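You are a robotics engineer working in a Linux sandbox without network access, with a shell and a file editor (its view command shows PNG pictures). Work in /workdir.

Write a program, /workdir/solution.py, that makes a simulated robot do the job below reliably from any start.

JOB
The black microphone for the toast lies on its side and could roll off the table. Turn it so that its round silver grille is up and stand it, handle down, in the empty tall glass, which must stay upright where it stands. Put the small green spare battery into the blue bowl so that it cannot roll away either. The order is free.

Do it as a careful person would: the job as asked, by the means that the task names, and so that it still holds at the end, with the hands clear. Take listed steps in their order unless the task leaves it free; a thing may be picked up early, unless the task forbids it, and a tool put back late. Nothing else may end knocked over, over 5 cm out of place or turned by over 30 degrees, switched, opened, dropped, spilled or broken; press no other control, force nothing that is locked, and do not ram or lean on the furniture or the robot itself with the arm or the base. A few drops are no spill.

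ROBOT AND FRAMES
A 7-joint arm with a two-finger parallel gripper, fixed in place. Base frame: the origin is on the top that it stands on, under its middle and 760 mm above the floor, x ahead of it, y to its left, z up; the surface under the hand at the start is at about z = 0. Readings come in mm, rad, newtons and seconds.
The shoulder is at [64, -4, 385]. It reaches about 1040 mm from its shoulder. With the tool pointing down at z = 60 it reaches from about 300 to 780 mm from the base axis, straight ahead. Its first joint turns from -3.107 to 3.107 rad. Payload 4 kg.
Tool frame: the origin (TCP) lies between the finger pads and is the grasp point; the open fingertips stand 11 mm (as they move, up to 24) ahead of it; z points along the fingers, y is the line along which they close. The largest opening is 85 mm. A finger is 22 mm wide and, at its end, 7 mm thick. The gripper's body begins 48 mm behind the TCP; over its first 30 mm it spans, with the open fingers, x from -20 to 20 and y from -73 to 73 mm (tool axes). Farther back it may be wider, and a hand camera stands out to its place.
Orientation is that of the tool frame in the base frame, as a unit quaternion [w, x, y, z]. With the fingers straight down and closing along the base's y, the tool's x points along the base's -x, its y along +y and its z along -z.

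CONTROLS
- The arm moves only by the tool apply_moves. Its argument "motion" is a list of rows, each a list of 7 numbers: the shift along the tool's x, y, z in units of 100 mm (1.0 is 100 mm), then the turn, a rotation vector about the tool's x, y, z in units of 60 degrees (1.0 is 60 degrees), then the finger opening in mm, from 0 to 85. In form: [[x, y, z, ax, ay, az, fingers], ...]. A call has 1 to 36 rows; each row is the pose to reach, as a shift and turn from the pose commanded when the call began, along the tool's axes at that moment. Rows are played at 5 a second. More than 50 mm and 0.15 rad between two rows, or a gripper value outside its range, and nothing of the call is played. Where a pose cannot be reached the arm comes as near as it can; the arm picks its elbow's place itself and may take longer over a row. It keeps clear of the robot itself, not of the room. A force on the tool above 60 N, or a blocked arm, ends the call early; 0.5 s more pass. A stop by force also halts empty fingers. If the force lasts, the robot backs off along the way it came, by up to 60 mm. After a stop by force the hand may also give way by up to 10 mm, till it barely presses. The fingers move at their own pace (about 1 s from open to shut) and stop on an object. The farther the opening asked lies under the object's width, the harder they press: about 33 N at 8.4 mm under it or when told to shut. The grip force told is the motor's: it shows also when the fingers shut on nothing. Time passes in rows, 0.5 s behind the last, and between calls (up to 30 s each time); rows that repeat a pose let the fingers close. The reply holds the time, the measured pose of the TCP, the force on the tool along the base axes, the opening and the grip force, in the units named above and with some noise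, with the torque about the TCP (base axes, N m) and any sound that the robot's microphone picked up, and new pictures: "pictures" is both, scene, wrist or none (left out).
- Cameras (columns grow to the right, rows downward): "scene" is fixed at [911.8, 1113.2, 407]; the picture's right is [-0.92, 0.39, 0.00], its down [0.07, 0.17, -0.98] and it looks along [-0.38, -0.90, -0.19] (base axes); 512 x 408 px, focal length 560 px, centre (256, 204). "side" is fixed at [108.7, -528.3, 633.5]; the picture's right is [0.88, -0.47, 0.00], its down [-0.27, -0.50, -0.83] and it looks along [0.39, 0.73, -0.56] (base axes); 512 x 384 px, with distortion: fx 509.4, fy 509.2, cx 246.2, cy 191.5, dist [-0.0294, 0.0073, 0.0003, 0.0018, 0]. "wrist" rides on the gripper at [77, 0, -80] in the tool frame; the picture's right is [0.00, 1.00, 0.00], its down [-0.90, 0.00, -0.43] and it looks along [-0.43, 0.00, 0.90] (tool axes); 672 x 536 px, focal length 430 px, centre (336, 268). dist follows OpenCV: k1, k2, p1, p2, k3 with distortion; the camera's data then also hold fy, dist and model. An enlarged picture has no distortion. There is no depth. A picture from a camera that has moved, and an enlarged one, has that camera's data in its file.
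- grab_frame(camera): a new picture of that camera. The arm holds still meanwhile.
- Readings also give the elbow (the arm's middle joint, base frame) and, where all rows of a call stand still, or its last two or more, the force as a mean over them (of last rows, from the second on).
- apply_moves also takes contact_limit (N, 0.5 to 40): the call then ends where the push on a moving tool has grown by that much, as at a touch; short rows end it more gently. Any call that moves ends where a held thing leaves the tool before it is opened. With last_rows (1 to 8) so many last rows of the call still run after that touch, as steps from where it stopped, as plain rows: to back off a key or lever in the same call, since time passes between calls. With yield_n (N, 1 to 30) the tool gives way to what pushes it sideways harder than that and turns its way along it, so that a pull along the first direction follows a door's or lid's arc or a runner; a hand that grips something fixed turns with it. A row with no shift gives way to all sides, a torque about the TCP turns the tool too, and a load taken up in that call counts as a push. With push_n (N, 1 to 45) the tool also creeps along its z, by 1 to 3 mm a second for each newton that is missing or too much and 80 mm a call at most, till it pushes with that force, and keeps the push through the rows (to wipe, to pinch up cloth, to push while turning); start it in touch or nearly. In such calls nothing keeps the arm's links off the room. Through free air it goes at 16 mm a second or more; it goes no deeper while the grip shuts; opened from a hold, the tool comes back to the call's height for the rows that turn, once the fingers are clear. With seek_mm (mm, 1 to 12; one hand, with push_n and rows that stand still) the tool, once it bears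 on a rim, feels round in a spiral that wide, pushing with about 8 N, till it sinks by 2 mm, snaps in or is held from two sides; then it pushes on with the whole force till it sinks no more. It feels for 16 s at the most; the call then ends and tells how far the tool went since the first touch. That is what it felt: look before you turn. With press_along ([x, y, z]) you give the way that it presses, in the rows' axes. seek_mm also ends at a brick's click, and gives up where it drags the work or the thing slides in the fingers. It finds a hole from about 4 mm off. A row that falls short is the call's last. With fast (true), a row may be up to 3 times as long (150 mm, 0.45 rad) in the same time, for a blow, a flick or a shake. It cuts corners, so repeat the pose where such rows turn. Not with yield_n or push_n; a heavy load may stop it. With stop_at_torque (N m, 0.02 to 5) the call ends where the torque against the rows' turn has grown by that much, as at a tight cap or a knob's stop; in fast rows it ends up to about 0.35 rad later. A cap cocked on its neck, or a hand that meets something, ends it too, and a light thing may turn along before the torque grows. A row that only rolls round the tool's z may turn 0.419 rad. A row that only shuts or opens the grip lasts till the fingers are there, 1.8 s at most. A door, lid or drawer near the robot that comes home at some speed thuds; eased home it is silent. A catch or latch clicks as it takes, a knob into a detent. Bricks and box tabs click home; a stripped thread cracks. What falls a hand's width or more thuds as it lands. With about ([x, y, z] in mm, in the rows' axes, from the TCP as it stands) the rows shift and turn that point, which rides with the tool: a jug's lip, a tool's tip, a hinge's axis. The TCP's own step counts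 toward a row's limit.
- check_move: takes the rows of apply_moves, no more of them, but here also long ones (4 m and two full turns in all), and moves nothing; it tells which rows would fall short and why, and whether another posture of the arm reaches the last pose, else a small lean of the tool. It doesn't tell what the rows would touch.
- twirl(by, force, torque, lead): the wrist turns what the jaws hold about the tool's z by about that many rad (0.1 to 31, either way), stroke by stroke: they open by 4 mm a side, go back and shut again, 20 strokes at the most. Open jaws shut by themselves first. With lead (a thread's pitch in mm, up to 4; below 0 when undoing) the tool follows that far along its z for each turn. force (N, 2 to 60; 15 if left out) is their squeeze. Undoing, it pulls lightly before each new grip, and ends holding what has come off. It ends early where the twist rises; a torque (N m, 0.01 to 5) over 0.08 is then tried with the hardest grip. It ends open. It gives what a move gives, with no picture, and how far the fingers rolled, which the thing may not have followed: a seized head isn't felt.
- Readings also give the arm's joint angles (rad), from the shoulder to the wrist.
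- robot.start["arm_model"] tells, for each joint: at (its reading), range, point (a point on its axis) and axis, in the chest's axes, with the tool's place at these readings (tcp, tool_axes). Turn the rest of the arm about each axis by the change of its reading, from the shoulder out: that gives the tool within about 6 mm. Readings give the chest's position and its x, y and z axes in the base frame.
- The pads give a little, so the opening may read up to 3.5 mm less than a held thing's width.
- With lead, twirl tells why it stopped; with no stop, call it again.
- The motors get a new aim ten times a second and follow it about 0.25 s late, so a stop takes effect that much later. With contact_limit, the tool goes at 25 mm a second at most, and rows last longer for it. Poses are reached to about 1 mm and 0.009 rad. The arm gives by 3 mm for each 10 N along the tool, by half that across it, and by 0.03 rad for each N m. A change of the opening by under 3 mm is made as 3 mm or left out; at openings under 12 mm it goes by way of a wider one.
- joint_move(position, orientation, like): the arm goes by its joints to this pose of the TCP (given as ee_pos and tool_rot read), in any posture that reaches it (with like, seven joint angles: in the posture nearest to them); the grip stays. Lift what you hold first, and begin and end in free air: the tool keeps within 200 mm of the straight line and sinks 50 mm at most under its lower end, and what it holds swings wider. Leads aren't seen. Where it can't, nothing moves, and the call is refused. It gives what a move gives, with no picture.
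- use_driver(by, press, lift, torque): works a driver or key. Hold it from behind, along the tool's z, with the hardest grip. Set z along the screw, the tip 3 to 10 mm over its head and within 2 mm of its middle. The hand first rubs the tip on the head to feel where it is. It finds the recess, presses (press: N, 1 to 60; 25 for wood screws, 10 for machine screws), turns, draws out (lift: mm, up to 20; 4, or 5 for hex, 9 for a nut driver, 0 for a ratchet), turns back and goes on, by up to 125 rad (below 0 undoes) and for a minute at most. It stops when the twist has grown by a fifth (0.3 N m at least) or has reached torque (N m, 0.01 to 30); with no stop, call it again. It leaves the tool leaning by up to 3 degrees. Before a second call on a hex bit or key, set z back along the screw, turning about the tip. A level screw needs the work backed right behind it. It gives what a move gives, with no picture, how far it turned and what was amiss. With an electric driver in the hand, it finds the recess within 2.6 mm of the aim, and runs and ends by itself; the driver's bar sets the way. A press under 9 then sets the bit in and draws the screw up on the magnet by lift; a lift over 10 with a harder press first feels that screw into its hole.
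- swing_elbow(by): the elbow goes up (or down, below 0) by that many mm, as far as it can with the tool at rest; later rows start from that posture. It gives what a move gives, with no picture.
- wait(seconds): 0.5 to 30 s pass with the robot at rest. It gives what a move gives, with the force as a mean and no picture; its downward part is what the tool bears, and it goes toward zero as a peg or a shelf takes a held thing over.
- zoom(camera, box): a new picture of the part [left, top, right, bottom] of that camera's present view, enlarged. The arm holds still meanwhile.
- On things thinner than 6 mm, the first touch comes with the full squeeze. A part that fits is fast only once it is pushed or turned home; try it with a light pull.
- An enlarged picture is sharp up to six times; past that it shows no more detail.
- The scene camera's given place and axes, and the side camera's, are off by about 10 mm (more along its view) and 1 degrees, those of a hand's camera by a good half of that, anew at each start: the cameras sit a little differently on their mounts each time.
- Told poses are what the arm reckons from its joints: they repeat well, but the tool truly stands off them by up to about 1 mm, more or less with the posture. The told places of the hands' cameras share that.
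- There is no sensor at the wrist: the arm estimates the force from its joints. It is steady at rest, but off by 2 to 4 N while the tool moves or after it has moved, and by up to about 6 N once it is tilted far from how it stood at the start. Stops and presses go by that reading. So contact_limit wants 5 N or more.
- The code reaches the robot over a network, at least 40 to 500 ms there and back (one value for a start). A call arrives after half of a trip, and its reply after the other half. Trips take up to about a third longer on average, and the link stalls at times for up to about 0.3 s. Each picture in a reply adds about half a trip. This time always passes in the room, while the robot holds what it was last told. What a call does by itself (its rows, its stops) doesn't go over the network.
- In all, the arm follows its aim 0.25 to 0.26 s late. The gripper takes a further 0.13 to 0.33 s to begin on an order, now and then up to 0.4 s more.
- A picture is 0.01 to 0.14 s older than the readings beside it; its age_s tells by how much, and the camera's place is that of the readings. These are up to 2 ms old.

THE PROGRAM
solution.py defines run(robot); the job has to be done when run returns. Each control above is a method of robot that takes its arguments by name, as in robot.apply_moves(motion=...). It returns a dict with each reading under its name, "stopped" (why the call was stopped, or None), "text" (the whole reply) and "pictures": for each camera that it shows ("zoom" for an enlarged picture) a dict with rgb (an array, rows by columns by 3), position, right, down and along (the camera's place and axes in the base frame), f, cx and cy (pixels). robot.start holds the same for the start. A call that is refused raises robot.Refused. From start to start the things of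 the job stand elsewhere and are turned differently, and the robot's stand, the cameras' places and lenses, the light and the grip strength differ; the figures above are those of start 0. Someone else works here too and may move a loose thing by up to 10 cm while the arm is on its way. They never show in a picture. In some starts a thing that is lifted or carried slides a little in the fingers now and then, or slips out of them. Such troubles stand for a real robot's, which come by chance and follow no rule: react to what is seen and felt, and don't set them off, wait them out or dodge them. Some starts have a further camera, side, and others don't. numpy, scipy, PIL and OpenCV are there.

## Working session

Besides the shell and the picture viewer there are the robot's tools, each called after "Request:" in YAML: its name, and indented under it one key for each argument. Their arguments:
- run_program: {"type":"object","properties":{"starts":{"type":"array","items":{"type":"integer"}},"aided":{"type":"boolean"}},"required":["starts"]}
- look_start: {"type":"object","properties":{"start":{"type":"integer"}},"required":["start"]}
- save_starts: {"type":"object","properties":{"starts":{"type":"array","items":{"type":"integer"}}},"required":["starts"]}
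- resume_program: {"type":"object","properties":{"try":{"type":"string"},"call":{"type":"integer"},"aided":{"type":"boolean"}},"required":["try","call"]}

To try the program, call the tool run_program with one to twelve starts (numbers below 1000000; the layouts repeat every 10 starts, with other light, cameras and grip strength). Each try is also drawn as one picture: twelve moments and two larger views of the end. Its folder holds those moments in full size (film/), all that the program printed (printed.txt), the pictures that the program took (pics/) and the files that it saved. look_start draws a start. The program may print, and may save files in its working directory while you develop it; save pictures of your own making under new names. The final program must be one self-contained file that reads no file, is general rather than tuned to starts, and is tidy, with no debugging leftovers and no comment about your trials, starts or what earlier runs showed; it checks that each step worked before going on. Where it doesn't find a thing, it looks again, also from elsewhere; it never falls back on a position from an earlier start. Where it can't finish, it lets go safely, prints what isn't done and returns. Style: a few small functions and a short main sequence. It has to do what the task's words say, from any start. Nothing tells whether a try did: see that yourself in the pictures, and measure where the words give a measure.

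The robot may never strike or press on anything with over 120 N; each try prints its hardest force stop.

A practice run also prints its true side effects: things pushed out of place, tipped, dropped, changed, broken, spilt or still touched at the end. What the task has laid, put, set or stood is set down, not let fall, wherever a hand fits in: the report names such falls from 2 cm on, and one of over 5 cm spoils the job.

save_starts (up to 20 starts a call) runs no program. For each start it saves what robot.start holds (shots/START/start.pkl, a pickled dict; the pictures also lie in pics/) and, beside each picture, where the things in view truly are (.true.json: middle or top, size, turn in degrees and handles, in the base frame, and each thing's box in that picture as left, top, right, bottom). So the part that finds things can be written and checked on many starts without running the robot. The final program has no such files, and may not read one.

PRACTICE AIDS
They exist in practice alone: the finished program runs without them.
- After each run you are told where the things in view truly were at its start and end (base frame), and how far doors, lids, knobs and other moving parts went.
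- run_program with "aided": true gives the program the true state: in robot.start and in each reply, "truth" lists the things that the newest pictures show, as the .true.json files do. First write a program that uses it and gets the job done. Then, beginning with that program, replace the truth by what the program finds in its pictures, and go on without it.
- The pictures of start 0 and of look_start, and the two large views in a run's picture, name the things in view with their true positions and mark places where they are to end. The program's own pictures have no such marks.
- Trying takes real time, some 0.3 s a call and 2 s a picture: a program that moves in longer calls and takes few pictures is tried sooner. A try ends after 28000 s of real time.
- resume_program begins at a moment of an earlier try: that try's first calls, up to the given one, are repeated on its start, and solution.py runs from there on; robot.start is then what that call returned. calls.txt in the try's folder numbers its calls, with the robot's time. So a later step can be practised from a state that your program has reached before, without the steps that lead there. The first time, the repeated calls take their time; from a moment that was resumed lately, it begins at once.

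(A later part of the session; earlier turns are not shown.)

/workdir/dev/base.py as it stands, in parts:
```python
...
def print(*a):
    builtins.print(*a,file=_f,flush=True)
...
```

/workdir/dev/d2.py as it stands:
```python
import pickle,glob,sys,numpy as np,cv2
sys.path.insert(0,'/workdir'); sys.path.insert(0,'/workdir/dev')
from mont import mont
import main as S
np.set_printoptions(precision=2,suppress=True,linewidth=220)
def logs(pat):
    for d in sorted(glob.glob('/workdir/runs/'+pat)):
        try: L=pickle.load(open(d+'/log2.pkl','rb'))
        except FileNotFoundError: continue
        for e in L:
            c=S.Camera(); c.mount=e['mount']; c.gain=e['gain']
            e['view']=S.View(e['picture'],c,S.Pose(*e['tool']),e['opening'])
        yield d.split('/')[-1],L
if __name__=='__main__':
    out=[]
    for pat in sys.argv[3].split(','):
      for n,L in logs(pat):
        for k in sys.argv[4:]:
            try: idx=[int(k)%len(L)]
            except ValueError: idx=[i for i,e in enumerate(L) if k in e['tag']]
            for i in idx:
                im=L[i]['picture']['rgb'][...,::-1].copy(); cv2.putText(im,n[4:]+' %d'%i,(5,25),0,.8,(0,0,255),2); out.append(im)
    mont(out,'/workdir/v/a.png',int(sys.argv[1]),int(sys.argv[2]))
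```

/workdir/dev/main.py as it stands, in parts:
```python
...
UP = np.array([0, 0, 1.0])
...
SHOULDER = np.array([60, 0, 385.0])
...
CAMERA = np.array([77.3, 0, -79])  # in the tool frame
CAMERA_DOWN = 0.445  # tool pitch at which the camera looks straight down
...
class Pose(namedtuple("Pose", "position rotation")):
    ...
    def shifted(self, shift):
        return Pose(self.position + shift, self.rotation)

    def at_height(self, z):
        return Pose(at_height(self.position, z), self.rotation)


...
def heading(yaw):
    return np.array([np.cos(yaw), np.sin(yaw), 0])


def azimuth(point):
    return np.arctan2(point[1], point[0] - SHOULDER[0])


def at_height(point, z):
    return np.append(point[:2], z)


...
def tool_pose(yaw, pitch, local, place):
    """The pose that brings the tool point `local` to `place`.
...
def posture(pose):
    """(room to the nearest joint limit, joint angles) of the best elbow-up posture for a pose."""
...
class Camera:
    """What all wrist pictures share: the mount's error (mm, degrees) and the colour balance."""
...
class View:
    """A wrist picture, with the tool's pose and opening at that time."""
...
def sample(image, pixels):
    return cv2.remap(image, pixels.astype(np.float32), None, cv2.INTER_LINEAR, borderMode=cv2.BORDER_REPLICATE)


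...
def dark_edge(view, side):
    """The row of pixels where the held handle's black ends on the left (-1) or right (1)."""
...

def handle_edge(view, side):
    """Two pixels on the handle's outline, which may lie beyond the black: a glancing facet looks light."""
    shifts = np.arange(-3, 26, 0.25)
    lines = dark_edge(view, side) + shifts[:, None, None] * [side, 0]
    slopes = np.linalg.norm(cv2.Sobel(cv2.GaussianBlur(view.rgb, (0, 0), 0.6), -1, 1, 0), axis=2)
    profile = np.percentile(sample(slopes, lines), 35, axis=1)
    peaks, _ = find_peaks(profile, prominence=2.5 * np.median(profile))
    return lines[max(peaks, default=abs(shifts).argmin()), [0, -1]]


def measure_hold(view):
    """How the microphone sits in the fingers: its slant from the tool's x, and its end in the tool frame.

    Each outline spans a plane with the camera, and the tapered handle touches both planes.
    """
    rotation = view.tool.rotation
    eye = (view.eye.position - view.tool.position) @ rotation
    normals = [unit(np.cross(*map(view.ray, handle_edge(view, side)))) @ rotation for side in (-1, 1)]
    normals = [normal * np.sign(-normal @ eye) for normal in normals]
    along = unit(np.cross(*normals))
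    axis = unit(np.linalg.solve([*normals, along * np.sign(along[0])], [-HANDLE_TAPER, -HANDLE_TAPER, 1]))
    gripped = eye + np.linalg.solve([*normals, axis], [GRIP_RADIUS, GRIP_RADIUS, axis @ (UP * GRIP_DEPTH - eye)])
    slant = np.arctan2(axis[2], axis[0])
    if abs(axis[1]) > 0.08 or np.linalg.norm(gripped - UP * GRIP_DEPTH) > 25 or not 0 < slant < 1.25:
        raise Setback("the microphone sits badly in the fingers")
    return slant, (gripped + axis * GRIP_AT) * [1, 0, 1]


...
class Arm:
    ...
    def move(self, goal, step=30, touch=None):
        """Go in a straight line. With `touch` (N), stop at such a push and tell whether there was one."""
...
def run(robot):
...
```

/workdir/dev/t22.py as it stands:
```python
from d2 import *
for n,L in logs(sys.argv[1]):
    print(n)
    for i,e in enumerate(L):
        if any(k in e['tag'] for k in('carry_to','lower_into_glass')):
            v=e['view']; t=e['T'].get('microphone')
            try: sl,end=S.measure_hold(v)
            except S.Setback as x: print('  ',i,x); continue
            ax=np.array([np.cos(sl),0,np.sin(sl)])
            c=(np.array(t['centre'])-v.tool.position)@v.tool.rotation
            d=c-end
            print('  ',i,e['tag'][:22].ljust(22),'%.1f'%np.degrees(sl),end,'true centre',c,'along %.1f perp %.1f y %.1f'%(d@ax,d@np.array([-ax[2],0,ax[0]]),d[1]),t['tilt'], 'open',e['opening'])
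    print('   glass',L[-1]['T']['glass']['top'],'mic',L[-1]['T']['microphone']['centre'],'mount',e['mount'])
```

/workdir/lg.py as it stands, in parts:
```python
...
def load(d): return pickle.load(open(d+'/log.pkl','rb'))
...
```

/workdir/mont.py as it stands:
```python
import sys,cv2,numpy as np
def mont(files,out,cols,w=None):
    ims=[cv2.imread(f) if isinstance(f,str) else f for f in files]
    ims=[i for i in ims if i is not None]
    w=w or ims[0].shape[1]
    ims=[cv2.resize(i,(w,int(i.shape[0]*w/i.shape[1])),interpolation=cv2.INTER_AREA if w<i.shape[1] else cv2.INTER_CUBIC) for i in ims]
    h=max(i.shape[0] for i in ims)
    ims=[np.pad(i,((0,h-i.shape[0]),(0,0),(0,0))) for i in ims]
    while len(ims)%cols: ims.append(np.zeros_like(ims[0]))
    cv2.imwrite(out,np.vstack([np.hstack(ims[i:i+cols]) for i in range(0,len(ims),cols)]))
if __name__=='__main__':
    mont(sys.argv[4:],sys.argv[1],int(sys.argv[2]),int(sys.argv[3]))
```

```bash
cd /workdir/dev && python3 t22.py '014*'; tail -32 ../runs/014_start72845/dbg.txt | cut -c1-250; sed -n 15,50p ../runs/013_start47302/calls.txt | tr '\n' ';'; echo; grep -n -A22 'stow_battery' ../runs/014_start47302/dbg.txt | head -50 | cut -c1-250
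```

```text
014_start47302
   10 the handle is not seen in the fingers
   14 carry_to_glass<stand_m 30.5 [125.2    0.    83.11] true centre [31.05 -0.27 26.63] along -109.8 perp -0.9 y -0.3 87 open 35.1
   15 look_from<relocate_rim 30.6 [124.91   0.    83.61] true centre [31.77  0.25 26.31] along -109.3 perp -2.0 y 0.2 87 open 35.1
   16 lower_into_glass<stand 31.7 [124.     0.    85.06] true centre [31.49  0.28 26.69] along -109.4 perp -1.1 y 0.3 1 open 35.1
   17 lower_into_glass<stand 31.7 [124.04   0.    85.01] true centre [31.68 -0.08 26.16] along -109.5 perp -1.5 y -0.1 1 open 35.1
   18 lower_into_glass<stand 30.5 [125.08   0.    83.31] true centre [32.17  0.34 26.73] along -108.8 perp -1.6 y 0.3 1 open 35.1
   glass [321.0, 174.0, 11.0] mic [321.0, 172.0, 120.0] mount [-0.35 -0.6  -4.33  0.25  0.78 -0.82]
014_start72845
   10 the handle is not seen in the fingers
   14 carry_to_glass<stand_m 30.6 [125.46   0.    82.66] true centre [31.31  0.29 26.77] along -109.5 perp -0.2 y 0.3 87 open 35.2
   15 look_from<relocate_rim 34.2 [119.7    0.    91.62] true centre [28.58  0.48 29.89] along -110.1 perp 0.1 y 0.5 84 open 34.8
   16 lower_into_glass<stand 34.9 [119.7    0.    91.59] true centre [30.18 -0.38 30.1 ] along -108.6 perp 0.8 y -0.4 3 open 35.2
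   17 lower_into_glass<stand 34.4 [120.35   0.    90.65] true centre [30.75 -0.44 30.1 ] along -108.1 perp 0.7 y -0.4 3 open 35.2
   18 lower_into_glass<stand 30.6 [124.23   0.    84.76] true centre [30.86 -0.22 29.28] along -108.6 perp -0.2 y -0.2 3 open 35.2
   glass [480.0, -303.0, 11.0] mic [477.0, -309.0, 120.0] mount [ 0.32 -0.88  0.48 -0.07 -0.2  -0.23]
014_start90213
   10 the handle is not seen in the fingers
   14 carry_to_glass<stand_m 30.8 [124.5    0.    84.28] true centre [30.77 -0.69 27.34] along -109.7 perp -0.9 y -0.7 87 open 34.9
   15 look_from<relocate_rim 34.9 [118.42  -0.    93.43] true centre [24.03 -0.18 26.51] along -115.7 perp -0.9 y -0.2 83 open 34.9
   16 lower_into_glass<stand 30.0 [124.36   0.    84.61] true centre [31.36  0.24 28.77] along -108.5 perp -1.9 y 0.2 4 open 35.3
   17 lower_into_glass<stand 30.1 [124.59   0.    84.19] true centre [31.72  0.08 28.11] along -108.5 perp -1.9 y 0.1 1 open 35.3
   18 lower_into_glass<stand 31.3 [123.64   0.    85.68] true centre [31.2   0.32 28.47] along -108.7 perp -0.9 y 0.3 1 open 35.3
   glass [398.0, -287.0, 11.0] mic [400.0, -288.0, 120.0] mount [-3.42 -1.97 10.32 -0.02  0.22 -0.46]
   = easiest [0] rated 1.00
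   = easiest [0] rated 1.00
   TRUE microphone [452. 159. 252.] -> [ 404. -203.  296.] 145.0 84
118.4 travel<look_from<relocate_rim<carry_to_glass [426.5, -171.5, 308.9] open 34.8 F [0.3, 3.9, -2.6] q [-0.1  0.5  0.   1.7  0.4  1.3 -2.3] 
   look 15 look_from<relocate_rim<carry_to_glass<stand_microphone
   = locate_rim 8 0.48 [ 479.  -304.3  134.5] 0.0
   = measure_hold 34.2 [119.7   0.   91.6]
   TRUE microphone [ 403. -203.  296.] -> [ 479. -305.  288.] 154.0 3
125.3 travel<lower_into_glass<stand_microphone [474.2, -311.2, 329.9] open 35.2 F [-1.9, 1.4, -2.3] q [-1.1  0.8 -0.   1.3 -0.8  1.6 -0.9] 
   look 16 lower_into_glass<stand_microphone
   = measure_hold 34.9 [119.7   0.   91.6]
   TRUE microphone [ 479. -305.  288.] -> [ 480. -303.  268.] 153.0 3
126.7 move<lower_into_glass<stand_microphone [475.1, -308.5, 310.4] open 35.2 F [-1.6, 0.5, -1.5] q [-1.1  0.9  0.   1.3 -0.8  1.6 -0.8] 
   look 17 lower_into_glass<stand_microphone
   = measure_hold 34.4 [120.4   0.   90.6]
   TRUE microphone [ 480. -303.  268.] -> [ 480. -304.  255.] 154.0 3
128.1 move<lower_into_glass<stand_microphone [476.0, -309.6, 296.7] open 35.2 F [-2.1, 1.0, -1.6] q [-1.1  0.9  0.   1.3 -0.8  1.6 -0.8] 
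   TRUE microphone [ 480. -304.  255.] -> [ 478. -304.  154.] 153.0 3
132.9 move<lower_into_glass<stand_microphone [473.9, -309.4, 196.0] open 35.2 F [-1.7, 0.0, -1.6] q [-1.1  1.   0.   1.3 -0.8  1.4 -0.7] 
   look 18 lower_into_glass<stand_microphone
   = locate_rim 8 0.43 [ 483.3 -301.3  134.5] 0.0
   = in_glass True
   TRUE microphone [ 478. -304.  154.] -> [ 480. -304.  121.] 153.0 3
139.9 move<lower_into_glass<stand_microphone [475.4, -310.0, 162.7] open 35.2 F [-1.9, -0.3, 0.5] q [-1.1  1.1  0.   1.3 -0.8  1.4 -0.6] stopped in row 21: the force on the tool changed by as much as was asked; the commanded pose now lies on the row'
   TRUE microphone [ 480. -304.  121.] -> [ 476. -310.  120.] 153.0 0
141.8 set_grip<let_go<stand_microphone [475.4, -310.0, 162.6] open 84.8 F [-1.8, -0.2, 0.4] q [-1.1  1.1  0.   1.3 -0.8  1.4 -0.6] 
144.4 move<let_go<stand_microphone [412.6, -396.4, 237.1] open 84.8 F [0.0, 0.4, -0.5] q [-1.2  1.1  0.   1.1 -0.8  1.7 -0.7] 
145.3 move<stand_microphone [410.8, -397.9, 234.6] open 84.8 F [-0.2, 0.4, 0.6] q [-1.2  1.1  0.   1.1 -0.8  1.7 -0.7] 
   look 19 stand_microphone<<module>
   = locate_rim 8 0.44 [ 477.  -306.4  134.5] 0.0
   = in_glass True
147.3 move<rise<stand_microphone [410.8, -398.2, 329.7] open 84.8 F [-2.5, 0.1, -0.8] q [-1.2  1.   0.   1.  -0.8  1.8 -0.9] 
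15 32.1 s grab_frame;16 44.3 s joint_move;17 44.4 s grab_frame;18 55.3 s apply_moves;19 56.4 s apply_moves;20 57.4 s apply_moves;21 58.3 s apply_moves;22 59.3 s apply_moves;23 61.7 s apply_moves;24 62.7 s apply_moves;25 68.3 s joint_move;26 68.3 s grab_frame;27 70.8 s joint_move;28 70.9 s grab_frame;29 73.4 s joint_move;30 73.5 s grab_frame;31 75.9 s joint_move;32 76.0 s grab_frame;33 78.7 s joint_move;34 78.8 s grab_frame;35 86.6 s joint_move;36 86.7 s grab_frame;37 93.6 s joint_move;38 93.7 s grab_frame;39 105.9 s joint_move;40 105.9 s grab_frame;41 129.0 s joint_move;42 130.8 s apply_moves;43 130.9 s grab_frame;44 132.6 s apply_moves;45 132.7 s grab_frame;46 134.0 s apply_moves;47 136.6 s apply_moves;48 138.4 s apply_moves;49 140.0 s apply_moves;50 142.3 s apply_moves;
60:67.2 travel<approach<pick_up<stow_battery [222.4, 187.9, 260.3] open 85.3 F [0.5, -0.5, -0.6] q [ 1.6  0.5  0.5  2.   0.2  1.2 -2.6] 
61:69.0 set_grip<approach<pick_up<stow_battery [222.3, 187.8, 260.3] open 48.3 F [0.6, -0.5, -0.6] q [ 1.6  0.5  0.5  2.   0.2  1.2 -2.6] 
62:   look 8 approach<pick_up<stow_battery
63-   = locate battery 0.78 [223.9 176.8   9. ] 73.8
64:70.7 move<approach<pick_up<stow_battery [220.7, 189.0, 149.5] open 48.3 F [0.3, -0.4, 0.1] q [ 1.6  0.8  0.4  2.   0.1  0.9 -2.6] 
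65:   look 9 approach<pick_up<stow_battery
66-   = locate battery 0.81 [223.2 175.4   9. ] 73.8
67:72.1 move<pick_up<stow_battery [219.9, 188.2, 77.7] open 48.3 F [-0.8, 0.2, 0.1] q [ 1.6  1.   0.4  2.   0.1  0.8 -2.6] 
68:74.7 move<pick_up<stow_battery [219.9, 187.8, 28.5] open 48.3 F [-0.9, 0.0, 0.2] q [ 1.5  1.1  0.3  2.   0.1  0.7 -2.6] 
69-   TRUE aa battery [225. 182.   7.] -> [221. 182.   7.] -77.0 6
70:76.5 set_grip<pick_up<stow_battery [219.9, 187.7, 28.9] open 14.3 F [-1.0, -0.3, 2.6] q [ 1.5  1.1  0.3  2.   0.1  0.7 -2.6] 
71-   TRUE aa battery [221. 182.   7.] -> [221. 183.  27.] -77.0 6
72:78.1 move<pick_up<stow_battery [219.2, 188.5, 48.2] open 14.3 F [-0.5, -0.5, 0.9] q [ 1.6  1.1  0.4  2.   0.1  0.7 -2.6] 
73-   TRUE aa battery [221. 183.  27.] -> [220. 183. 239.] -77.0 6
74:80.4 move<rise<pick_up<stow_battery [218.6, 188.3, 260.6] open 14.3 F [-0.4, -0.7, 0.8] q [ 1.6  0.5  0.5  2.   0.2  1.2 -2.6] 
75-   = easiest [0] rated 1.00
76-   TRUE aa battery [220. 183. 239.] -> [453. 410. 238.] 44.0 26
77:88.8 travel<carry_to_bowl<stow_battery [455.7, 412.9, 260.2] open 14.3 F [1.5, -0.8, -0.4] q [ 0.8  0.6 -0.   1.6  0.   0.7 -0. ] 
78:   look 10 carry_to_bowl<stow_battery
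79-   = locate bowl 0.80 [459.2 418.3  60. ] 0.0
80-   TRUE aa battery [453. 410. 238.] -> [452. 411.  81.] 46.0 26
81:91.0 move<lower_into_bowl<stow_battery [454.1, 413.9, 103.4] open 14.3 F [1.0, -0.9, -0.2] q [ 0.8  0.9 -0.   1.7  0.   0.4 -0. ] 
82-   TRUE aa battery [452. 411.  81.] -> [454. 412.  32.] 46.0 25
83:93.5 move<lower_into_bowl<stow_battery [456.9, 415.6, 54.6] open 14.0 F [0.5, -1.2, 0.0] q [ 0.8  1.  -0.   1.7  0.   0.3 -0. ] 
84-   TRUE aa battery [454. 412.  32.] -> [454. 412.  20.] 46.0 17
85:97.0 move<lower_into_bowl<stow_battery [456.2, 415.0, 43.5] open 14.0 F [0.4, -2.2, -1.0] q [ 0.8  1.  -0.   1.7  0.   0.2 -0. ] stopped in row 7: the force on the tool changed by as much as was asked; the commanded pose now lies on the row's line
86-   TRUE aa battery [454. 412.  20.] -> [452. 411.  11.] 46.0 5
87:98.8 set_grip<let_go<stow_battery [456.1, 414.9, 43.8] open 30.0 F [0.3, -2.0, -0.5] q [ 0.8  1.  -0.   1.7  0.   0.2 -0. ] 
88:101.2 move<let_go<stow_battery [434.0, 391.9, 170.7] open 30.0 F [1.6, -1.6, -1.0] q [ 0.8  0.7 -0.   1.8  0.   0.4 -0. ] 
89:102.8 move<stow_battery [455.5, 413.9, 259.4] open 30.0 F [0.6, -0.9, -1.4] q [ 0.8  0.6 -0.   1.6  0.   0.7 -0. ] 
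90:   look 11 stow_battery<<module>
91-   = locate battery 0.68 [453.9 414.3   9. ] 44.8
92-   = locate bowl 0.87 [459.2 418.3  60. ] 0.0
93-   = easiest [0] rated 1.00
94-111.2 travel<approach<pick_up<stand_microphone [142.3, 424.7, 259.6] open 30.0 F [1.0, -0.7, -0.4] q [ 1.6  0.7  0.   1.5  0.3  1.4 -2.5] 
95-113.2 set_grip<approach<pick_up<stand_microphone [142.3, 424.7, 259.6] open 69.9 F [0.9, -0.7, -0.4] q [ 1.6  0.7  0.   1.5  0.3  1.4 -2.5] 
96-   look 12 approach<pick_up<stand_microphone
97-   = locate microphone 0.86 [191.  374.9  27. ] 314.9
98-115.1 move<approach<pick_up<stand_microphone [142.4, 423.8, 150.3] open 69.9 F [0.1, -0.1, 1.5] q [ 1.6  0.9  0.   1.6  0.3  1.1 -2.6] 
99-   look 13 approach<pick_up<stand_microphone
100-   = locate microphone 0.86 [191.  375.6  27. ] 314.9
101-116.7 move<pick_up<stand_microphone [142.5, 424.9, 80.2] open 69.9 F [0.1, -0.8, 1.0] q [ 1.6  1.   0.1  1.6  0.3  1.  -2.6] 
102-119.3 move<pick_up<stand_microphone [141.7, 423.9, 29.4] open 69.9 F [1.1, -0.2, -0.1] q [ 1.6  1.1  0.   1.5  0.4  0.9 -2.7] 
103-121.0 set_grip<pick_up<stand_microphone [142.2, 424.3, 30.2] open 35.1 F [1.3, -0.4, 0.8] q [ 1.6  1.1  0.   1.5  0.4  0.9 -2.7] 
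104-   TRUE microphone [171. 396.  21.] -> [171. 396.  41.] -135.0 87
105-122.7 move<pick_up<stand_microphone [142.1, 424.8, 49.5] open 35.1 F [0.3, -0.5, -2.6] q [ 1.6  1.1  0.   1.5  0.4  0.9 -2.7] 
106-   TRUE microphone [171. 396.  41.] -> [170. 396. 252.] -135.0 87
107-124.8 move<rise<pick_up<stand_microphone [141.5, 424.0, 260.8] open 35.1 F [-0.1, -0.4, -2.7] q [ 1.6  0.7  0.   1.5  0.3  1.4 -2.5] 
108-   look 14 carry_to_glass<stand_microphone
109-   = measure_hold 30.5 [125.2   0.   83.1]
```

View /workdir/runs/013_start47302/film.png

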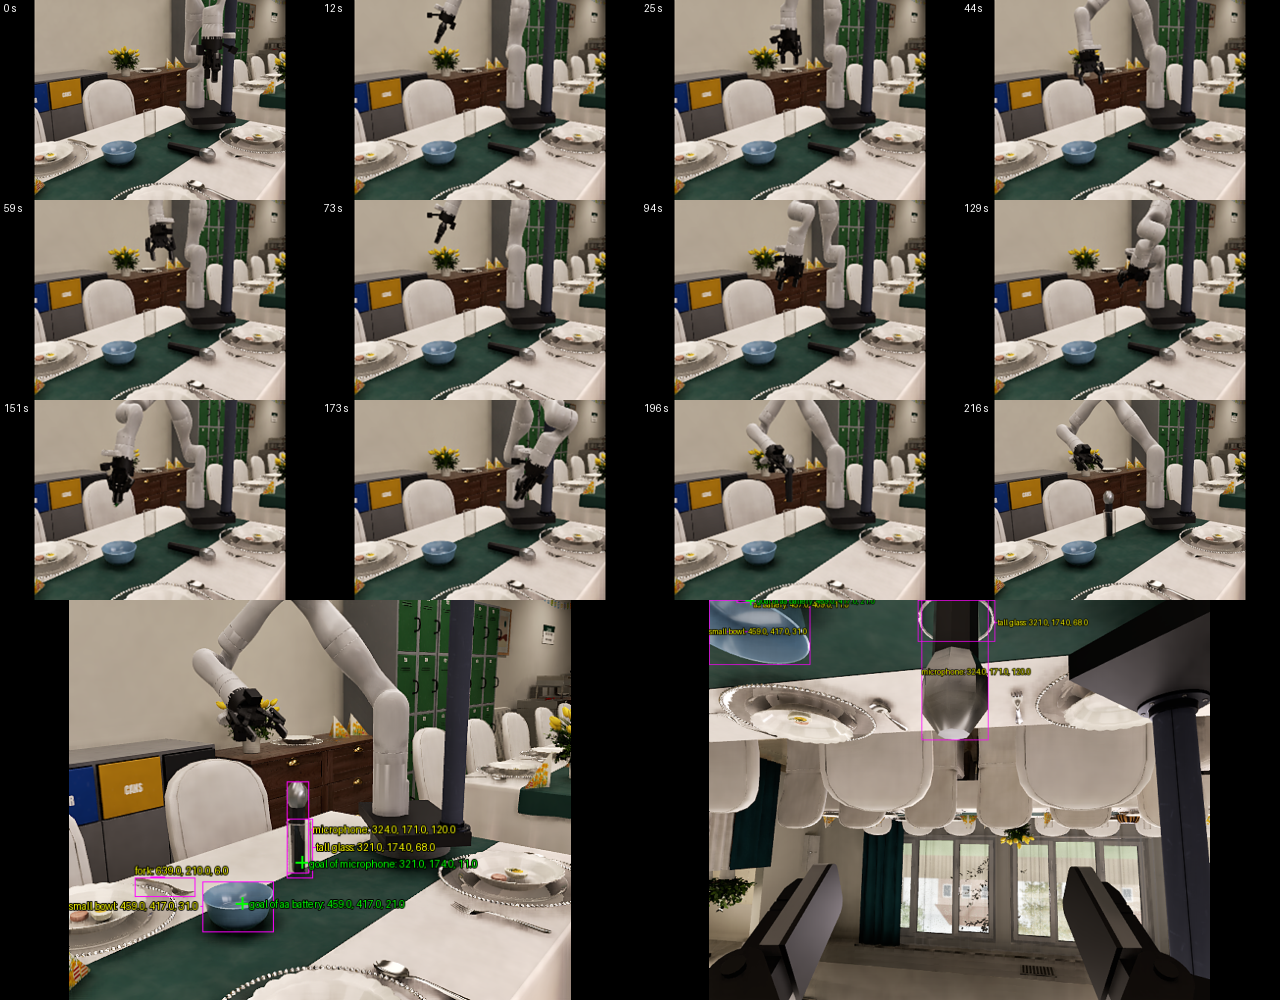

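```bash
cd /workdir/dev && cat > t30.py <<'E'
from d2 import *
out=[]
for n,L in logs(sys.argv[1]):
    for i in map(int,sys.argv[2:]):
        v=L[i]['view']; im=np.clip(v.rgb,0,255).astype(np.uint8)[...,::-1].copy()
        im=(255*(im/255.)**0.6).astype(np.uint8)
        x0=230; big=cv2.resize(im[:320,x0:x0+212],None,fx=2,fy=2,interpolation=cv2.INTER_CUBIC)
        for side in(-1,1):
            e=S.handle_edge(v,side); d=S.dark_edge(v,side)[[0,-1]]
            for t in np.linspace(0,1,12):
                for ee,c in((e,(0,0,255)),(d,(0,255,0))):
                    p=(ee[0]*(1-t)+ee[1]*t-[x0,0]+.5)*2-.5
                    cv2.circle(big,(int(round(p[0])),int(round(p[1]))),1,c,-1)
            print(n,i,side,e[:,0],d[:,0])
        cv2.putText(big,'%s %d %.1f'%(n[9:],i,np.degrees(S.measure_hold(v)[0])),(5,25),0,.7,(0,0,255),2)
        out.append(big)
cv2.imwrite('/workdir/v/a.png',np.hstack(out))
E
python3 t30.py 014_start72845 14 15 17 18
```

```text
014_start72845 14 -1 [281.52 271.37] [281.52 271.37]
014_start72845 14 1 [395.86 400.37] [395.86 400.37]
014_start72845 15 -1 [283.53 272.25] [283.78 272.5 ]
014_start72845 15 1 [389.04 397.5 ] [389.04 397.5 ]
014_start72845 17 -1 [285.47 271.37] [285.72 271.62]
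014_start72845 17 1 [391.92 398.12] [391.67 397.87]
014_start72845 18 -1 [280.68 272.22] [284.68 276.22]
014_start72845 18 1 [391.77 397.97] [391.77 397.97]
```

View /workdir/v/a.png

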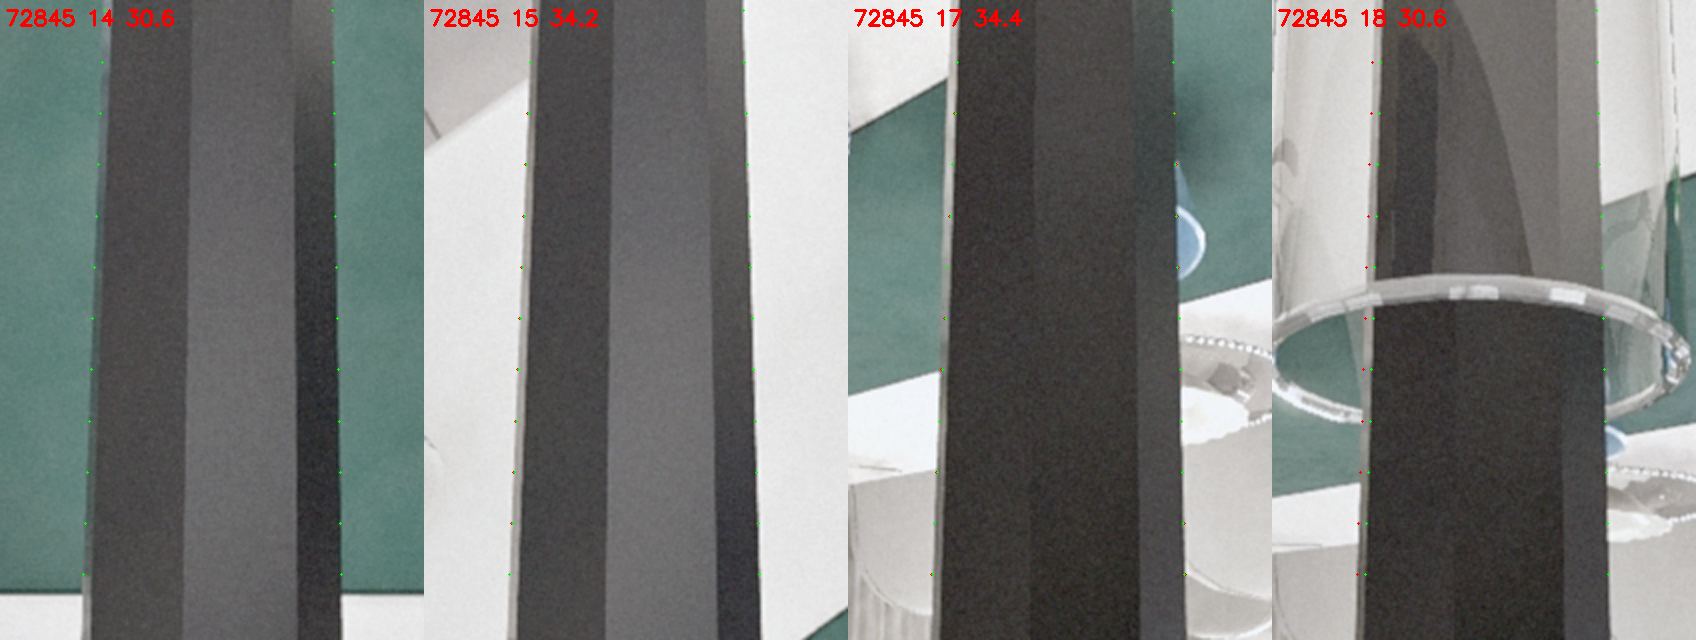

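```bash
cd /workdir/dev && ls ../runs/013_start90213/pics | tail -12; cat $(ls ../runs/013_start90213/pics/*.json | tail -1); ls -d ../runs/*/log2.pkl | wc -l;  ls -d ../runs/*/log2.pkl | cut -d/ -f3 | tr '\n' ' '; nproc
```

```text
063_wrist.json
063_wrist.png
066_wrist.json
066_wrist.png
069_wrist.json
069_wrist.png
071_wrist.json
071_wrist.png
075_wrist.json
075_wrist.png
082_wrist.json
082_wrist.png
{"position": [251.8, -459.6, 209.0], "right": [-0.7608, 0.6489, 0.0005], "down": [0.0813, 0.0946, 0.9921], "along": [0.6438, 0.7549, -0.1248], "f": 429.6, "cx": 336.0, "cy": 268.0, "age_s": 0.049}33
007_start0 007_start1 008_start22 008_start23 008_start24 008_start25 008_start26 008_start27 008_start28 008_start29 008_start30 008_start31 008_start34 008_start35 009_start32 009_start41 009_start42 009_start44 009_start45 009_start47 010_start40 010_start43 010_start46 010_start48 010_start49 010_start55 011_start43 011_start49 011_start53 011_start59 014_start47302 014_start72845 014_start90213 2
```

```bash
cd /workdir/dev && cat > holdset.py <<'E'
"""All pictures with the microphone in the fingers, from logged and plain runs."""
from d2 import *
import json,os
from PIL import Image
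D=[]
for n,L in logs('0*'):
    for i,e in enumerate(L):
        if e['opening']>32 and e['opening']<38 and any(k in e['tag'] for k in('carry_to_glass','lower_into_glass','relocate')):
            D.append(dict(run=n,i=i,picture=e['picture'],mount=e['mount'],gain=e['gain'],tool=e['tool'],opening=e['opening'],true=e['T'].get('microphone')))
M=np.array([[0,1,0],[-np.cos(.445),0,-np.sin(.445)],[-np.sin(.445),0,np.cos(.445)]]).T
for d in sorted(glob.glob('/workdir/runs/*')):
    if os.path.exists(d+'/log2.pkl') or int(d.split('/')[-1][:3])<12: continue
    fs=sorted(glob.glob(d+'/pics/*_wrist.png'))
    pics=[dict(json.load(open(f[:-3]+'json')),rgb=np.array(Image.open(f).convert('RGB'))) for f in fs]
    gain=220/np.percentile([p['rgb'] for p in pics[1:6]],95,axis=(0,1,2))
    for i in range(len(pics)-6,len(pics)-1):
        p=pics[i]; R=np.column_stack([p[k] for k in('right','down','along')])@M.T
        D.append(dict(run=d.split('/')[-1],i=i,picture=p,mount=np.zeros(6),gain=gain,tool=(np.array(p['position'])-R@S.CAMERA,R),opening=35,true=None))
pickle.dump(D,open('holds.pkl','wb')); print(len(D))
E
python3 holdset.py
cat > t31.py <<'E'
from d2 import *
from itertools import groupby
from main import dark_edge,sample,find_peaks
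D=pickle.load(open('holds.pkl','rb'))
old=S.handle_edge
def new(view, side):
    shifts = np.arange(-5, 26, 0.25)
    edge = dark_edge(view, side)
    slopes = np.linalg.norm(cv2.Sobel(cv2.GaussianBlur(view.rgb, (0, 0), 0.6), -1, 1, 0), axis=2)
    def fan(tilt):
        lines = edge + (shifts[:, None] + np.linspace(-tilt, tilt, len(edge)))[..., None] * [side, 0]
        return lines, np.percentile(sample(slopes, lines), 35, axis=1)
    lines, profile = max(map(fan, np.arange(-4, 4.1, 0.25)), key=lambda f: np.sum(f[1] ** 2))
    peaks, _ = find_peaks(profile, prominence=2.5 * np.median(profile))
    return lines[max(peaks, default=abs(shifts).argmin()), [0, -1]]
def view(e):
    c=S.Camera(); c.mount=e['mount']; c.gain=e['gain']; return S.View(e['picture'],c,S.Pose(*e['tool']),e['opening'])
if __name__=='__main__':
  for n,g in groupby(D,key=lambda e:e['run']):
    g=list(g); s=n[4:].ljust(12)
    for f in(old,new):
        S.handle_edge=f
        for e in g[-5:]:
            try: sl,end=S.measure_hold(view(e)); s+=' %4.1f/%3.0f'%(np.degrees(sl),end[2])
            except S.Setback: s+='  --/--- '
        s+=' |'
    print(s,[e['true']['tilt'] for e in g[-5:] if e['true']])
E
python3 t31.py
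```

```text
316
start0       30.5/ 82 30.1/ 81 30.6/ 81 29.8/ 80 29.9/ 81 | 30.5/ 82 30.5/ 81 30.6/ 81 30.5/ 81 30.3/ 81 | [87, 0, 0, 0, 0]
start1       34.6/ 91 29.3/ 81 29.4/ 81 28.8/ 80 29.3/ 81 | 34.3/ 91 28.9/ 80 30.5/ 82 29.5/ 81 29.3/ 81 | [83, 5, 1, 0, 0]
start22      46.2/120 45.5/119 45.8/119 46.7/116 45.9/115 | 46.2/120 46.7/120 45.9/120 46.7/116 46.2/115 | [71, 0, 1, 0, 0]
start23      30.6/ 83 30.4/ 84 30.2/ 82 30.3/ 82 30.3/ 82 | 30.6/ 83 30.7/ 84 29.8/ 82 30.3/ 82 30.9/ 83 | [87, 1, 1, 1, 0]
start24      30.8/ 85 30.4/ 84 29.9/ 84 29.2/ 66 30.0/ 84 | 31.1/ 86 30.4/ 84 30.2/ 85 29.7/ 64 30.7/ 85 | [87, 0, 1, 1, 1]
start25      29.8/ 82 29.5/ 81 29.9/ 83 28.0/ 80 29.6/ 82 | 30.6/ 83 30.3/ 82 29.9/ 83 30.5/ 83 30.3/ 82 | [87, 1, 2, 1, 1]
start26      31.1/ 83 31.4/ 83 31.8/ 84 31.0/ 82 30.6/ 81 | 31.4/ 83 31.8/ 83 31.5/ 83 30.6/ 82 31.6/ 82 | [87, 0, 1, 1, 1]
start27      38.2/102 35.8/100 35.8/100 36.3/100 35.9/ 99 | 38.2/102 35.8/ 99 35.8/100 35.1/ 83 36.6/100 | [80, 1, 1, 1, 1]
start28      31.2/ 83 31.1/ 82 31.1/ 82 29.6/ 70 29.5/ 65 | 31.2/ 83 31.4/ 83 31.7/ 83 30.4/ 71 30.0/ 66 | [87, 0, 0, 0, 0]
start29      30.5/ 82 30.5/ 82 30.4/ 82 29.8/ 75 29.9/ 75 | 30.5/ 82 30.5/ 82 31.1/ 83 30.8/ 76 30.8/ 76 | [87, 0, 0, 0, 0]
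start30      31.4/ 83 31.0/ 82 30.5/ 82 30.2/ 81 30.2/ 82 | 32.1/ 84 31.0/ 82 30.5/ 82 30.5/ 82 30.5/ 82 | [87, 0, 0, 0, 0]
start31      31.4/ 85 30.7/ 84 30.6/ 84 30.6/ 83 30.6/ 82 | 31.1/ 84 30.7/ 84 31.3/ 85 30.2/ 83 31.6/ 84 | [87, 0, 1, 1, 0]
start34      30.9/ 85 30.6/ 86 30.9/ 84 30.5/ 85 30.6/ 85 | 30.9/ 85 30.6/ 86 31.9/ 85 31.2/ 86 30.9/ 85 | [86, 1, 1, 1, 1]
start35      30.6/ 84 26.7/ 79 26.7/ 79 23.5/ 76 23.1/ 75 | 30.3/ 84 27.1/ 79 26.4/ 78 23.5/ 76 23.8/ 76 | [87, 3, 0, 3, 3]
start32      31.0/ 84 30.7/ 85 31.5/ 86 31.3/ 85 30.6/ 84 | 31.0/ 84 31.1/ 85 31.8/ 86 31.3/ 85 31.7/ 85 | [87, 87, 0, 1, 1]
start41      30.4/ 82 30.8/ 82 30.2/ 81 30.0/ 81 30.4/ 81 | 30.7/ 82 31.1/ 83 31.1/ 82 30.3/ 81 30.4/ 81 | [87, 87, 0, 0, 0]
start42      34.3/ 90 32.6/ 87 32.6/ 88 32.2/ 87 32.1/ 88 | 34.6/ 90 32.6/ 87 32.8/ 88 32.8/ 88 31.8/ 88 | [86, 86, 0, 0, 0]
start44      30.8/ 80 31.1/ 80 30.8/ 79 30.6/ 78 30.4/ 79 | 31.1/ 80 31.3/ 80 31.1/ 79 31.2/ 79 30.7/ 79 | [87, 87, 0, 0, 0]
start45      30.8/ 84 30.4/ 84 30.4/ 83 29.9/ 83 30.0/ 83 | 30.8/ 84 30.4/ 84 30.7/ 84 30.3/ 83 30.7/ 84 | [87, 87, 1, 1, 1]
start47      30.6/ 81 36.7/ 98 35.9/ 97 36.0/ 97 34.4/ 80 | 30.9/ 81 36.7/ 98 35.9/ 97 36.0/ 97 35.3/ 82 | [87, 81, 0, 1, 1]
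start40      30.9/ 81 31.2/ 81 30.5/ 81 30.2/ 80 30.8/ 81 | 31.2/ 82 30.5/ 80 30.8/ 81 31.1/ 82 31.1/ 82 | [87, 87, 0, 0, 0]
start46      38.0/100 38.0/100 38.7/101 38.6/101 36.4/ 96 | 37.7/100 38.7/101 38.7/101 38.3/100 35.4/ 96 | [80, 79, 0, 0, 2]
start48      37.7/102 37.8/102 35.6/102 35.5/102 33.3/ 83 | 37.4/101 37.4/101 35.6/102 35.5/102 33.0/ 83 | [80, 80, 2, 1, 0]
start49      31.5/ 84 31.2/ 84 30.4/ 81 30.3/ 81 29.6/ 80 | 31.5/ 84 31.5/ 84 30.7/ 81 30.3/ 81 28.1/ 78 | [86, 86, 1, 0, 0]
start55      36.0/ 97 41.0/110 37.5/107 37.1/107 37.3/107 | 36.0/ 97 40.4/109 37.9/108 38.5/108 37.7/108 | [82, 77, 3, 1, 1]
start43      32.4/ 87 32.4/ 87 30.4/ 83 30.5/ 82 30.5/ 83 | 32.7/ 87 32.4/ 87 30.7/ 83 31.1/ 83 31.1/ 84 | [85, 85, 1, 1, 1]
start49      31.1/ 83 30.8/ 83 31.5/ 84 31.1/ 83 30.1/ 82 | 30.8/ 83 30.8/ 83 31.5/ 84 31.4/ 84 29.8/ 82 | [87, 87, 0, 0, 1]
start53      33.4/ 89 33.2/ 90 29.0/ 82 29.0/ 81 25.3/ 74 | 33.4/ 89 32.9/ 90 28.7/ 81 29.0/ 81 25.3/ 74 | [84, 84, 4, 1, 3]
start59      31.1/ 83 30.5/ 82 30.7/ 82 30.7/ 82 30.0/ 81 | 31.1/ 83 30.8/ 82 31.0/ 82 30.7/ 82 30.7/ 78 | [87, 87, 1, 0, 0]
start47302   30.5/ 83 30.6/ 84 31.7/ 85 31.7/ 85 30.5/ 83 | 30.8/ 84 30.9/ 84 31.3/ 85 30.7/ 84 30.5/ 84 | [87, 87, 1, 1, 1]
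start72845   30.6/ 83 34.2/ 92 34.9/ 92 34.4/ 91 30.6/ 85 | 30.6/ 83 33.8/ 91 31.2/ 86 30.7/ 85 30.6/ 85 | [87, 84, 3, 3, 3]
start90213   30.8/ 84 34.9/ 93 30.0/ 85 30.1/ 84 31.3/ 86 | 30.8/ 84 34.9/ 93 30.9/ 86 30.7/ 85 31.0/ 85 | [87, 83, 4, 1, 1]
start100     30.8/ 88 31.3/ 89 30.8/ 88 30.8/ 88 30.1/ 87 | 30.8/ 88 31.6/ 89 31.2/ 89 31.2/ 89 30.7/ 88 | []
start101     31.1/ 94 31.2/ 95 30.3/ 93 30.3/ 93 30.3/ 93 | 30.8/ 93 31.2/ 95 31.0/ 94 31.0/ 94 30.0/ 93 | []
start102     33.7/ 93 33.6/ 93 34.0/ 93 34.0/ 93 33.2/ 92 | 33.3/ 92 33.6/ 93 34.0/ 93 34.0/ 93 32.6/ 91 | []
start103     35.2/ 91 37.4/101 37.3/100 37.7/101 37.4/100 | 34.8/ 91 37.7/101 37.3/100 38.0/101 37.7/100 | []
start104     32.4/ 86 30.9/ 83 31.7/ 84 31.7/ 84 31.0/ 85 | 32.1/ 85 30.9/ 83 31.6/ 83 31.8/ 86 31.0/ 85 | []
start105     30.8/ 80 31.2/ 81 30.4/ 80 30.5/ 80 30.4/ 80 | 31.1/ 80 31.5/ 81 30.4/ 80 31.7/ 82 30.8/ 80 | []
start106     31.3/ 84 29.9/ 84 30.6/ 83 30.6/ 83 30.9/ 83 | 31.7/ 84 30.2/ 84 31.2/ 84 30.6/ 83 30.9/ 83 | []
start107     30.9/ 89 35.2/ 99 34.0/ 98 34.0/ 98 32.8/ 78 | 30.9/ 89 34.9/ 99 34.4/ 98 34.3/ 98 33.1/ 78 | []
start108     33.0/ 93 33.7/ 94 33.8/ 95 33.4/ 94 35.7/ 84 | 30.8/ 91 31.3/ 92 30.9/ 91 30.2/ 90 29.6/ 74 | []
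start109     32.8/ 90 30.8/ 87 32.4/ 90 32.3/ 89 31.2/ 88 | 33.8/ 91 30.4/ 86 30.2/ 86 29.9/ 85 28.1/ 86 | []
start13926   35.9/ 92 35.6/ 92 36.3/ 93 35.9/ 92 35.9/ 92 | 35.9/ 92 36.2/ 93 36.0/ 93 35.9/ 92 35.9/ 92 | []
start24418   30.5/ 74 30.8/ 75 30.1/ 74 30.1/ 74 29.2/ 61 | 30.2/ 74 30.2/ 74 30.1/ 74 30.1/ 74 29.8/ 62 | []
start31570   30.8/ 86 31.5/ 87 33.9/ 97 34.3/ 97 31.2/ 94 | 30.8/ 86 31.5/ 87 34.6/ 98 34.7/ 97 30.4/ 94 | []
start381274  30.5/ 75 30.2/ 75 30.2/ 74 29.8/ 74 29.8/ 74 | 30.2/ 75 30.5/ 75 30.5/ 75 30.1/ 74 30.1/ 75 | []
start47302   31.2/ 88 33.3/ 94 33.8/ 95 30.5/ 88 28.4/ 84 | 31.2/ 88 33.3/ 94 33.1/ 93 30.5/ 88 28.4/ 84 | []
start5564    31.4/ 79 30.7/ 79 30.7/ 78 30.7/ 78 30.7/ 79 | 32.3/ 80 30.4/ 78 31.0/ 79 30.7/ 78 30.7/ 79 | []
start58739   37.9/ 94 37.9/ 94 37.6/ 94 37.5/ 93 37.2/ 93 | 38.2/ 95 37.6/ 94 37.6/ 94 37.2/ 93 36.9/ 93 | []
start66107   32.0/ 89 30.1/ 88 32.8/ 91 32.8/ 91 32.4/ 91 | 32.7/ 90 29.7/ 88 32.8/ 91 33.4/ 91 31.4/ 90 | []
start719352  41.2/100 41.6/105 41.6/109 41.5/110 42.3/110 | 39.1/ 97 41.9/105 41.3/109 42.1/110 41.7/109 | []
start72845   32.6/ 87 33.0/ 88 34.0/ 89 29.5/ 82 25.2/ 73 | 32.9/ 88 33.0/ 88 29.3/ 81 30.1/ 83 25.5/ 73 | []
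start8821    30.0/ 77 30.0/ 77 29.3/ 76 29.3/ 77 29.2/ 76 | 30.3/ 77 30.0/ 77 29.9/ 77 30.2/ 77 30.2/ 77 | []
start90213   30.5/ 75 32.0/ 79 25.2/ 66 23.1/ 60 18.2/ 50 | 30.5/ 75 32.7/ 80 25.8/ 66 22.1/ 59 18.9/ 51 | []
```

```bash
cd /workdir/dev && python3 - <<'E'
s=open('main.py').read()
a=s.index('def handle_edge('); b=s.index('def measure_hold(')
s=s[:a]+'''def handle_edge(view, side):
    """Two pixels on the handle's outline, which may lie beyond the black: a glancing facet looks light."""
    edge, shifts = dark_edge(view, side), np.arange(-5, 26, 0.25)
    contrast = np.linalg.norm(cv2.Sobel(cv2.GaussianBlur(view.rgb, (0, 0), 0.6), -1, 1, 0), axis=2)

    def parallels(tilt):
        lines = edge + (shifts[:, None] + np.linspace(-tilt, tilt, len(edge)))[..., None] * [side, 0]
        return np.percentile(sample(contrast, lines), 35, axis=1), lines

    profile, lines = max(map(parallels, np.linspace(-4, 4, 33)), key=lambda fit: np.linalg.norm(fit[0]))
    peaks, _ = find_peaks(profile, prominence=2.5 * np.median(profile))
    return lines[max(peaks, default=abs(shifts).argmin()), [0, -1]]


'''+s[b:]
open('main.py','w').write(s)
E
cat > t32.py <<'E'
from d2 import *
import json
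from PIL import Image
from scipy.spatial.transform import Rotation
d='/workdir/runs/013_start47302'
pics=[dict(json.load(open(f[:-3]+'json')),rgb=np.array(Image.open(f).convert('RGB'))) for f in sorted(glob.glob(d+'/pics/*_wrist.png'))][1:]
class R:
    class Refused(Exception): pass
    start=dict(ee_pos=[0,0,0],tool_rot=[0,0,1,0],opening=85,stopped=None); n=0
    def apply_moves(s,**k): return s.start
    def joint_move(s,position,orientation,like):
        print(np.round(position,1).tolist(),np.round(orientation,4).tolist(),np.round(like,2).tolist()); s.n+=1
        if s.n==9: sys.exit()
        s.start=dict(s.start,ee_pos=position,tool_rot=orientation); return s.start
    def grab_frame(s,camera): return dict(pictures=dict(wrist=pics.pop(0)))
S.run(R())
E
python3 t32.py; grep -i -n 'refus\|setback' ../runs/009_start32/*.txt | cut -c1-400
```

```text
[157.8, 392.2, 455.4] [-0.1359, 0.7686, 0.6005, 0.1739] [1.33, -0.08, -0.0, 1.88, -0.0, 0.9, -0.0]
[378.5, 248.9, 455.4] [-0.0718, 0.9222, 0.3175, 0.2086] [0.66, -0.08, -0.0, 1.88, -0.0, 0.9, -0.0]
[464.2, -0.0, 455.4] [0.0, 0.9753, 0.0, 0.2207] [0.0, -0.08, -0.0, 1.88, -0.0, 0.9, -0.0]
[378.5, -248.9, 455.4] [0.0718, 0.9222, -0.3175, 0.2086] [-0.66, -0.08, -0.0, 1.88, -0.0, 0.9, -0.0]
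[157.8, -392.2, 455.4] [0.1359, 0.7686, -0.6005, 0.1739] [-1.33, -0.08, 0.0, 1.88, 0.0, 0.9, -0.0]
[318.3, 178.2, 364.6] [-0.0, 0.9548, 0.2973, 0.0] [0.6, 0.07, -0.0, 1.93, -0.0, 1.14, -0.0]
[327.7, 262.1, 268.2] [0.0504, 0.9134, -0.3858, 0.1194] [0.98, 0.36, -0.0, 1.94, 0.32, 0.92, -1.99]
[401.1, 155.1, 268.2] [-0.1091, 0.5354, 0.8346, 0.07] [0.22, 0.36, -0.0, 1.94, -0.32, 0.92, 1.99]
[222.5, 186.7, 260.0] [0.1486, 0.7746, -0.582, 0.1978] [1.66, 0.43, 0.58, 2.09, 0.13, 1.06, -2.45]
../runs/009_start32/printed.txt:1:Setback: a move was refused: it found no way there; nothing moved.
```

```bash
cd /workdir && cp dev/main.py solution.py && cat >> solution.py <<'E'

def run(robot):
    arm=Arm(robot)
    arm.reading=robot.wait(seconds=0.5)
    print(arm.reading['ee_pos'],arm.reading['joint angles'])
    goal=Pose(np.array([222.5,186.7,260.0]),Rotation.from_quat([0.1486,0.7746,-0.582,0.1978],scalar_first=True).as_matrix())
    def jm(g):
        try:
            r=robot.joint_move(position=g.position.tolist(),orientation=Rotation.from_matrix(g.rotation).as_quat(scalar_first=True).tolist(),like=posture(g)[1].tolist())
            print('ok',r['clock'],r['ee_pos'],r['joint angles'],r['stopped']); return True
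        except robot.Refused as e: print('refused',e)
    side=Pose(np.array([401.1,155.1,268.2]),Rotation.from_quat([-0.1091,0.5354,0.8346,0.07],scalar_first=True).as_matrix())
    for k in range(3):
        if not jm(goal) or k==2:
            if k==2: jm(side)
            yaw=azimuth(goal.position)
            jm(tool_pose(yaw,CAMERA_DOWN,CAMERA,at_height(SHOULDER,560)+heading(yaw)*440)); jm(goal)
        jm(side)
E
```

```text
(no output)
```

Request:
resume_program:
  try: "013_start47302"
  call: 17

```text
start 47302: the program ran to its end; ended at 86 s after 14 calls; force stops 0; side effects: none; picture: runs/015_start47302/film.png
truly, at the start (base frame, mm): microphone middle [171.0, 396.0, 21.0], turned -135.0 degrees; glass top [321.0, 174.0, 11.0], turned 18.0 degrees; aa battery middle [225.0, 182.0, 7.0], turned -106.0 degrees; small bowl middle [459.0, 417.0, 31.0], turned -45.0 degrees; fork middle [-48.0, 473.0, 6.0], turned -43.0 degrees; soup spoon middle [164.0, 688.0, 7.0], turned -45.0 degrees; sausage slice middle [-128.0, 291.0, 13.0], turned -45.0 degrees; soup plate middle [-158.0, 296.0, 24.0], turned 44.0 degrees; tall glass middle [321.0, 174.0, 68.0], turned 18.0 degrees; glass charger plate middle [-156.0, 297.0, 10.0], turned 141.0 degrees; boiled egg half middle [-173.0, 284.0, 17.0], turned -53.0 degrees
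truly, at the end (base frame, mm): microphone middle [171.0, 396.0, 21.0], turned -135.0 degrees; glass top [321.0, 174.0, 11.0], turned 18.0 degrees; aa battery middle [225.0, 182.0, 7.0], turned -106.0 degrees; small bowl middle [459.0, 417.0, 31.0], turned -45.0 degrees; tall glass middle [321.0, 174.0, 68.0], turned 18.0 degrees; fork middle [639.0, 210.0, 6.0], turned 138.0 degrees
[401.1, 155.5, 268.4] [0.199, 0.365, -0.017, 1.939, -0.318, 0.918, 1.984]
refused it found no way there; nothing moved
ok 52.1 [325.0, 304.5, 456.0] [0.731, -0.086, -0.105, 1.876, -0.021, 0.902, 0.03] None
refused it found no way there; nothing moved
ok 58.6 [401.2, 155.1, 267.9] [0.206, 0.363, -0.016, 1.943, -0.311, 0.913, 1.977] None
refused it found no way there; nothing moved
ok 65.2 [325.1, 305.2, 455.5] [0.731, -0.08, -0.11, 1.871, -0.014, 0.908, 0.023] None
refused it found no way there; nothing moved
ok 71.8 [400.9, 155.1, 268.1] [0.202, 0.363, -0.017, 1.944, -0.312, 0.913, 1.981] None
refused it found no way there; nothing moved
ok 72.6 [400.9, 155.1, 268.2] [0.202, 0.361, -0.017, 1.944, -0.312, 0.913, 1.981] None
ok 79.1 [325.4, 304.8, 455.7] [0.731, -0.084, -0.106, 1.876, -0.021, 0.902, 0.028] None
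refused it found no way there; nothing moved
ok 85.6 [401.4, 155.6, 268.0] [0.211, 0.367, -0.009, 1.939, -0.314, 0.918, 1.981] None
```

```bash
cd /workdir && cp dev/main.py solution.py && cat >> solution.py <<'E'

def run(robot):
    arm=Arm(robot)
    arm.reading=robot.wait(seconds=0.5)
    goal=Pose(np.array([222.5,186.7,260.0]),Rotation.from_quat([0.1486,0.7746,-0.582,0.1978],scalar_first=True).as_matrix())
    def jm(g,like='auto'):
        k={} if like is None else dict(like=posture(g)[1].tolist() if like=='auto' else like)
        try:
            r=robot.joint_move(position=g.position.tolist(),orientation=Rotation.from_matrix(g.rotation).as_quat(scalar_first=True).tolist(),**k)
            arm.reading=r
            print('   ok',r['clock'],r['ee_pos'],r['joint angles'],r['elbow'],r['stopped']); return True
        except robot.Refused as e: print('   refused',e)
    side=Pose(np.array([401.1,155.1,268.2]),Rotation.from_quat([-0.1091,0.5354,0.8346,0.07],scalar_first=True).as_matrix())
    out=heading(azimuth(goal.position))
    for name,g,like in (('no like',goal,None),('sw0',goal,[1.3,.4,0,2.1,.3,1.05,-2.45]),('sw+',goal,[1.6,.5,.5,2,.2,1.2,-2.6]),('up50',goal.shifted(UP*50),'auto'),('up100',goal.shifted(UP*100),'auto'),
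        ('out30',goal.shifted(out*30),'auto'),('out60',goal.shifted(out*60),'auto'),('out60up50',goal.shifted(out*60+UP*50),'auto'),('y+2',goal.shifted([0,2,0]),'auto'),('y-2',goal.shifted([0,-2,0]),'auto'),('x+2',goal.shifted([2,0,0]),'auto'),('x-2',goal.shifted([-2,0,0]),'auto')):
        print(name,posture(g))
        if jm(g,like):
            try: arm.move(goal); print('   straight ok',arm.reading['joint angles'])
            except Setback as e: print('   straight',e,arm.reading['ee_pos'],arm.reading['text'][:300])
            jm(side)
E
```

```text
(no output)
```

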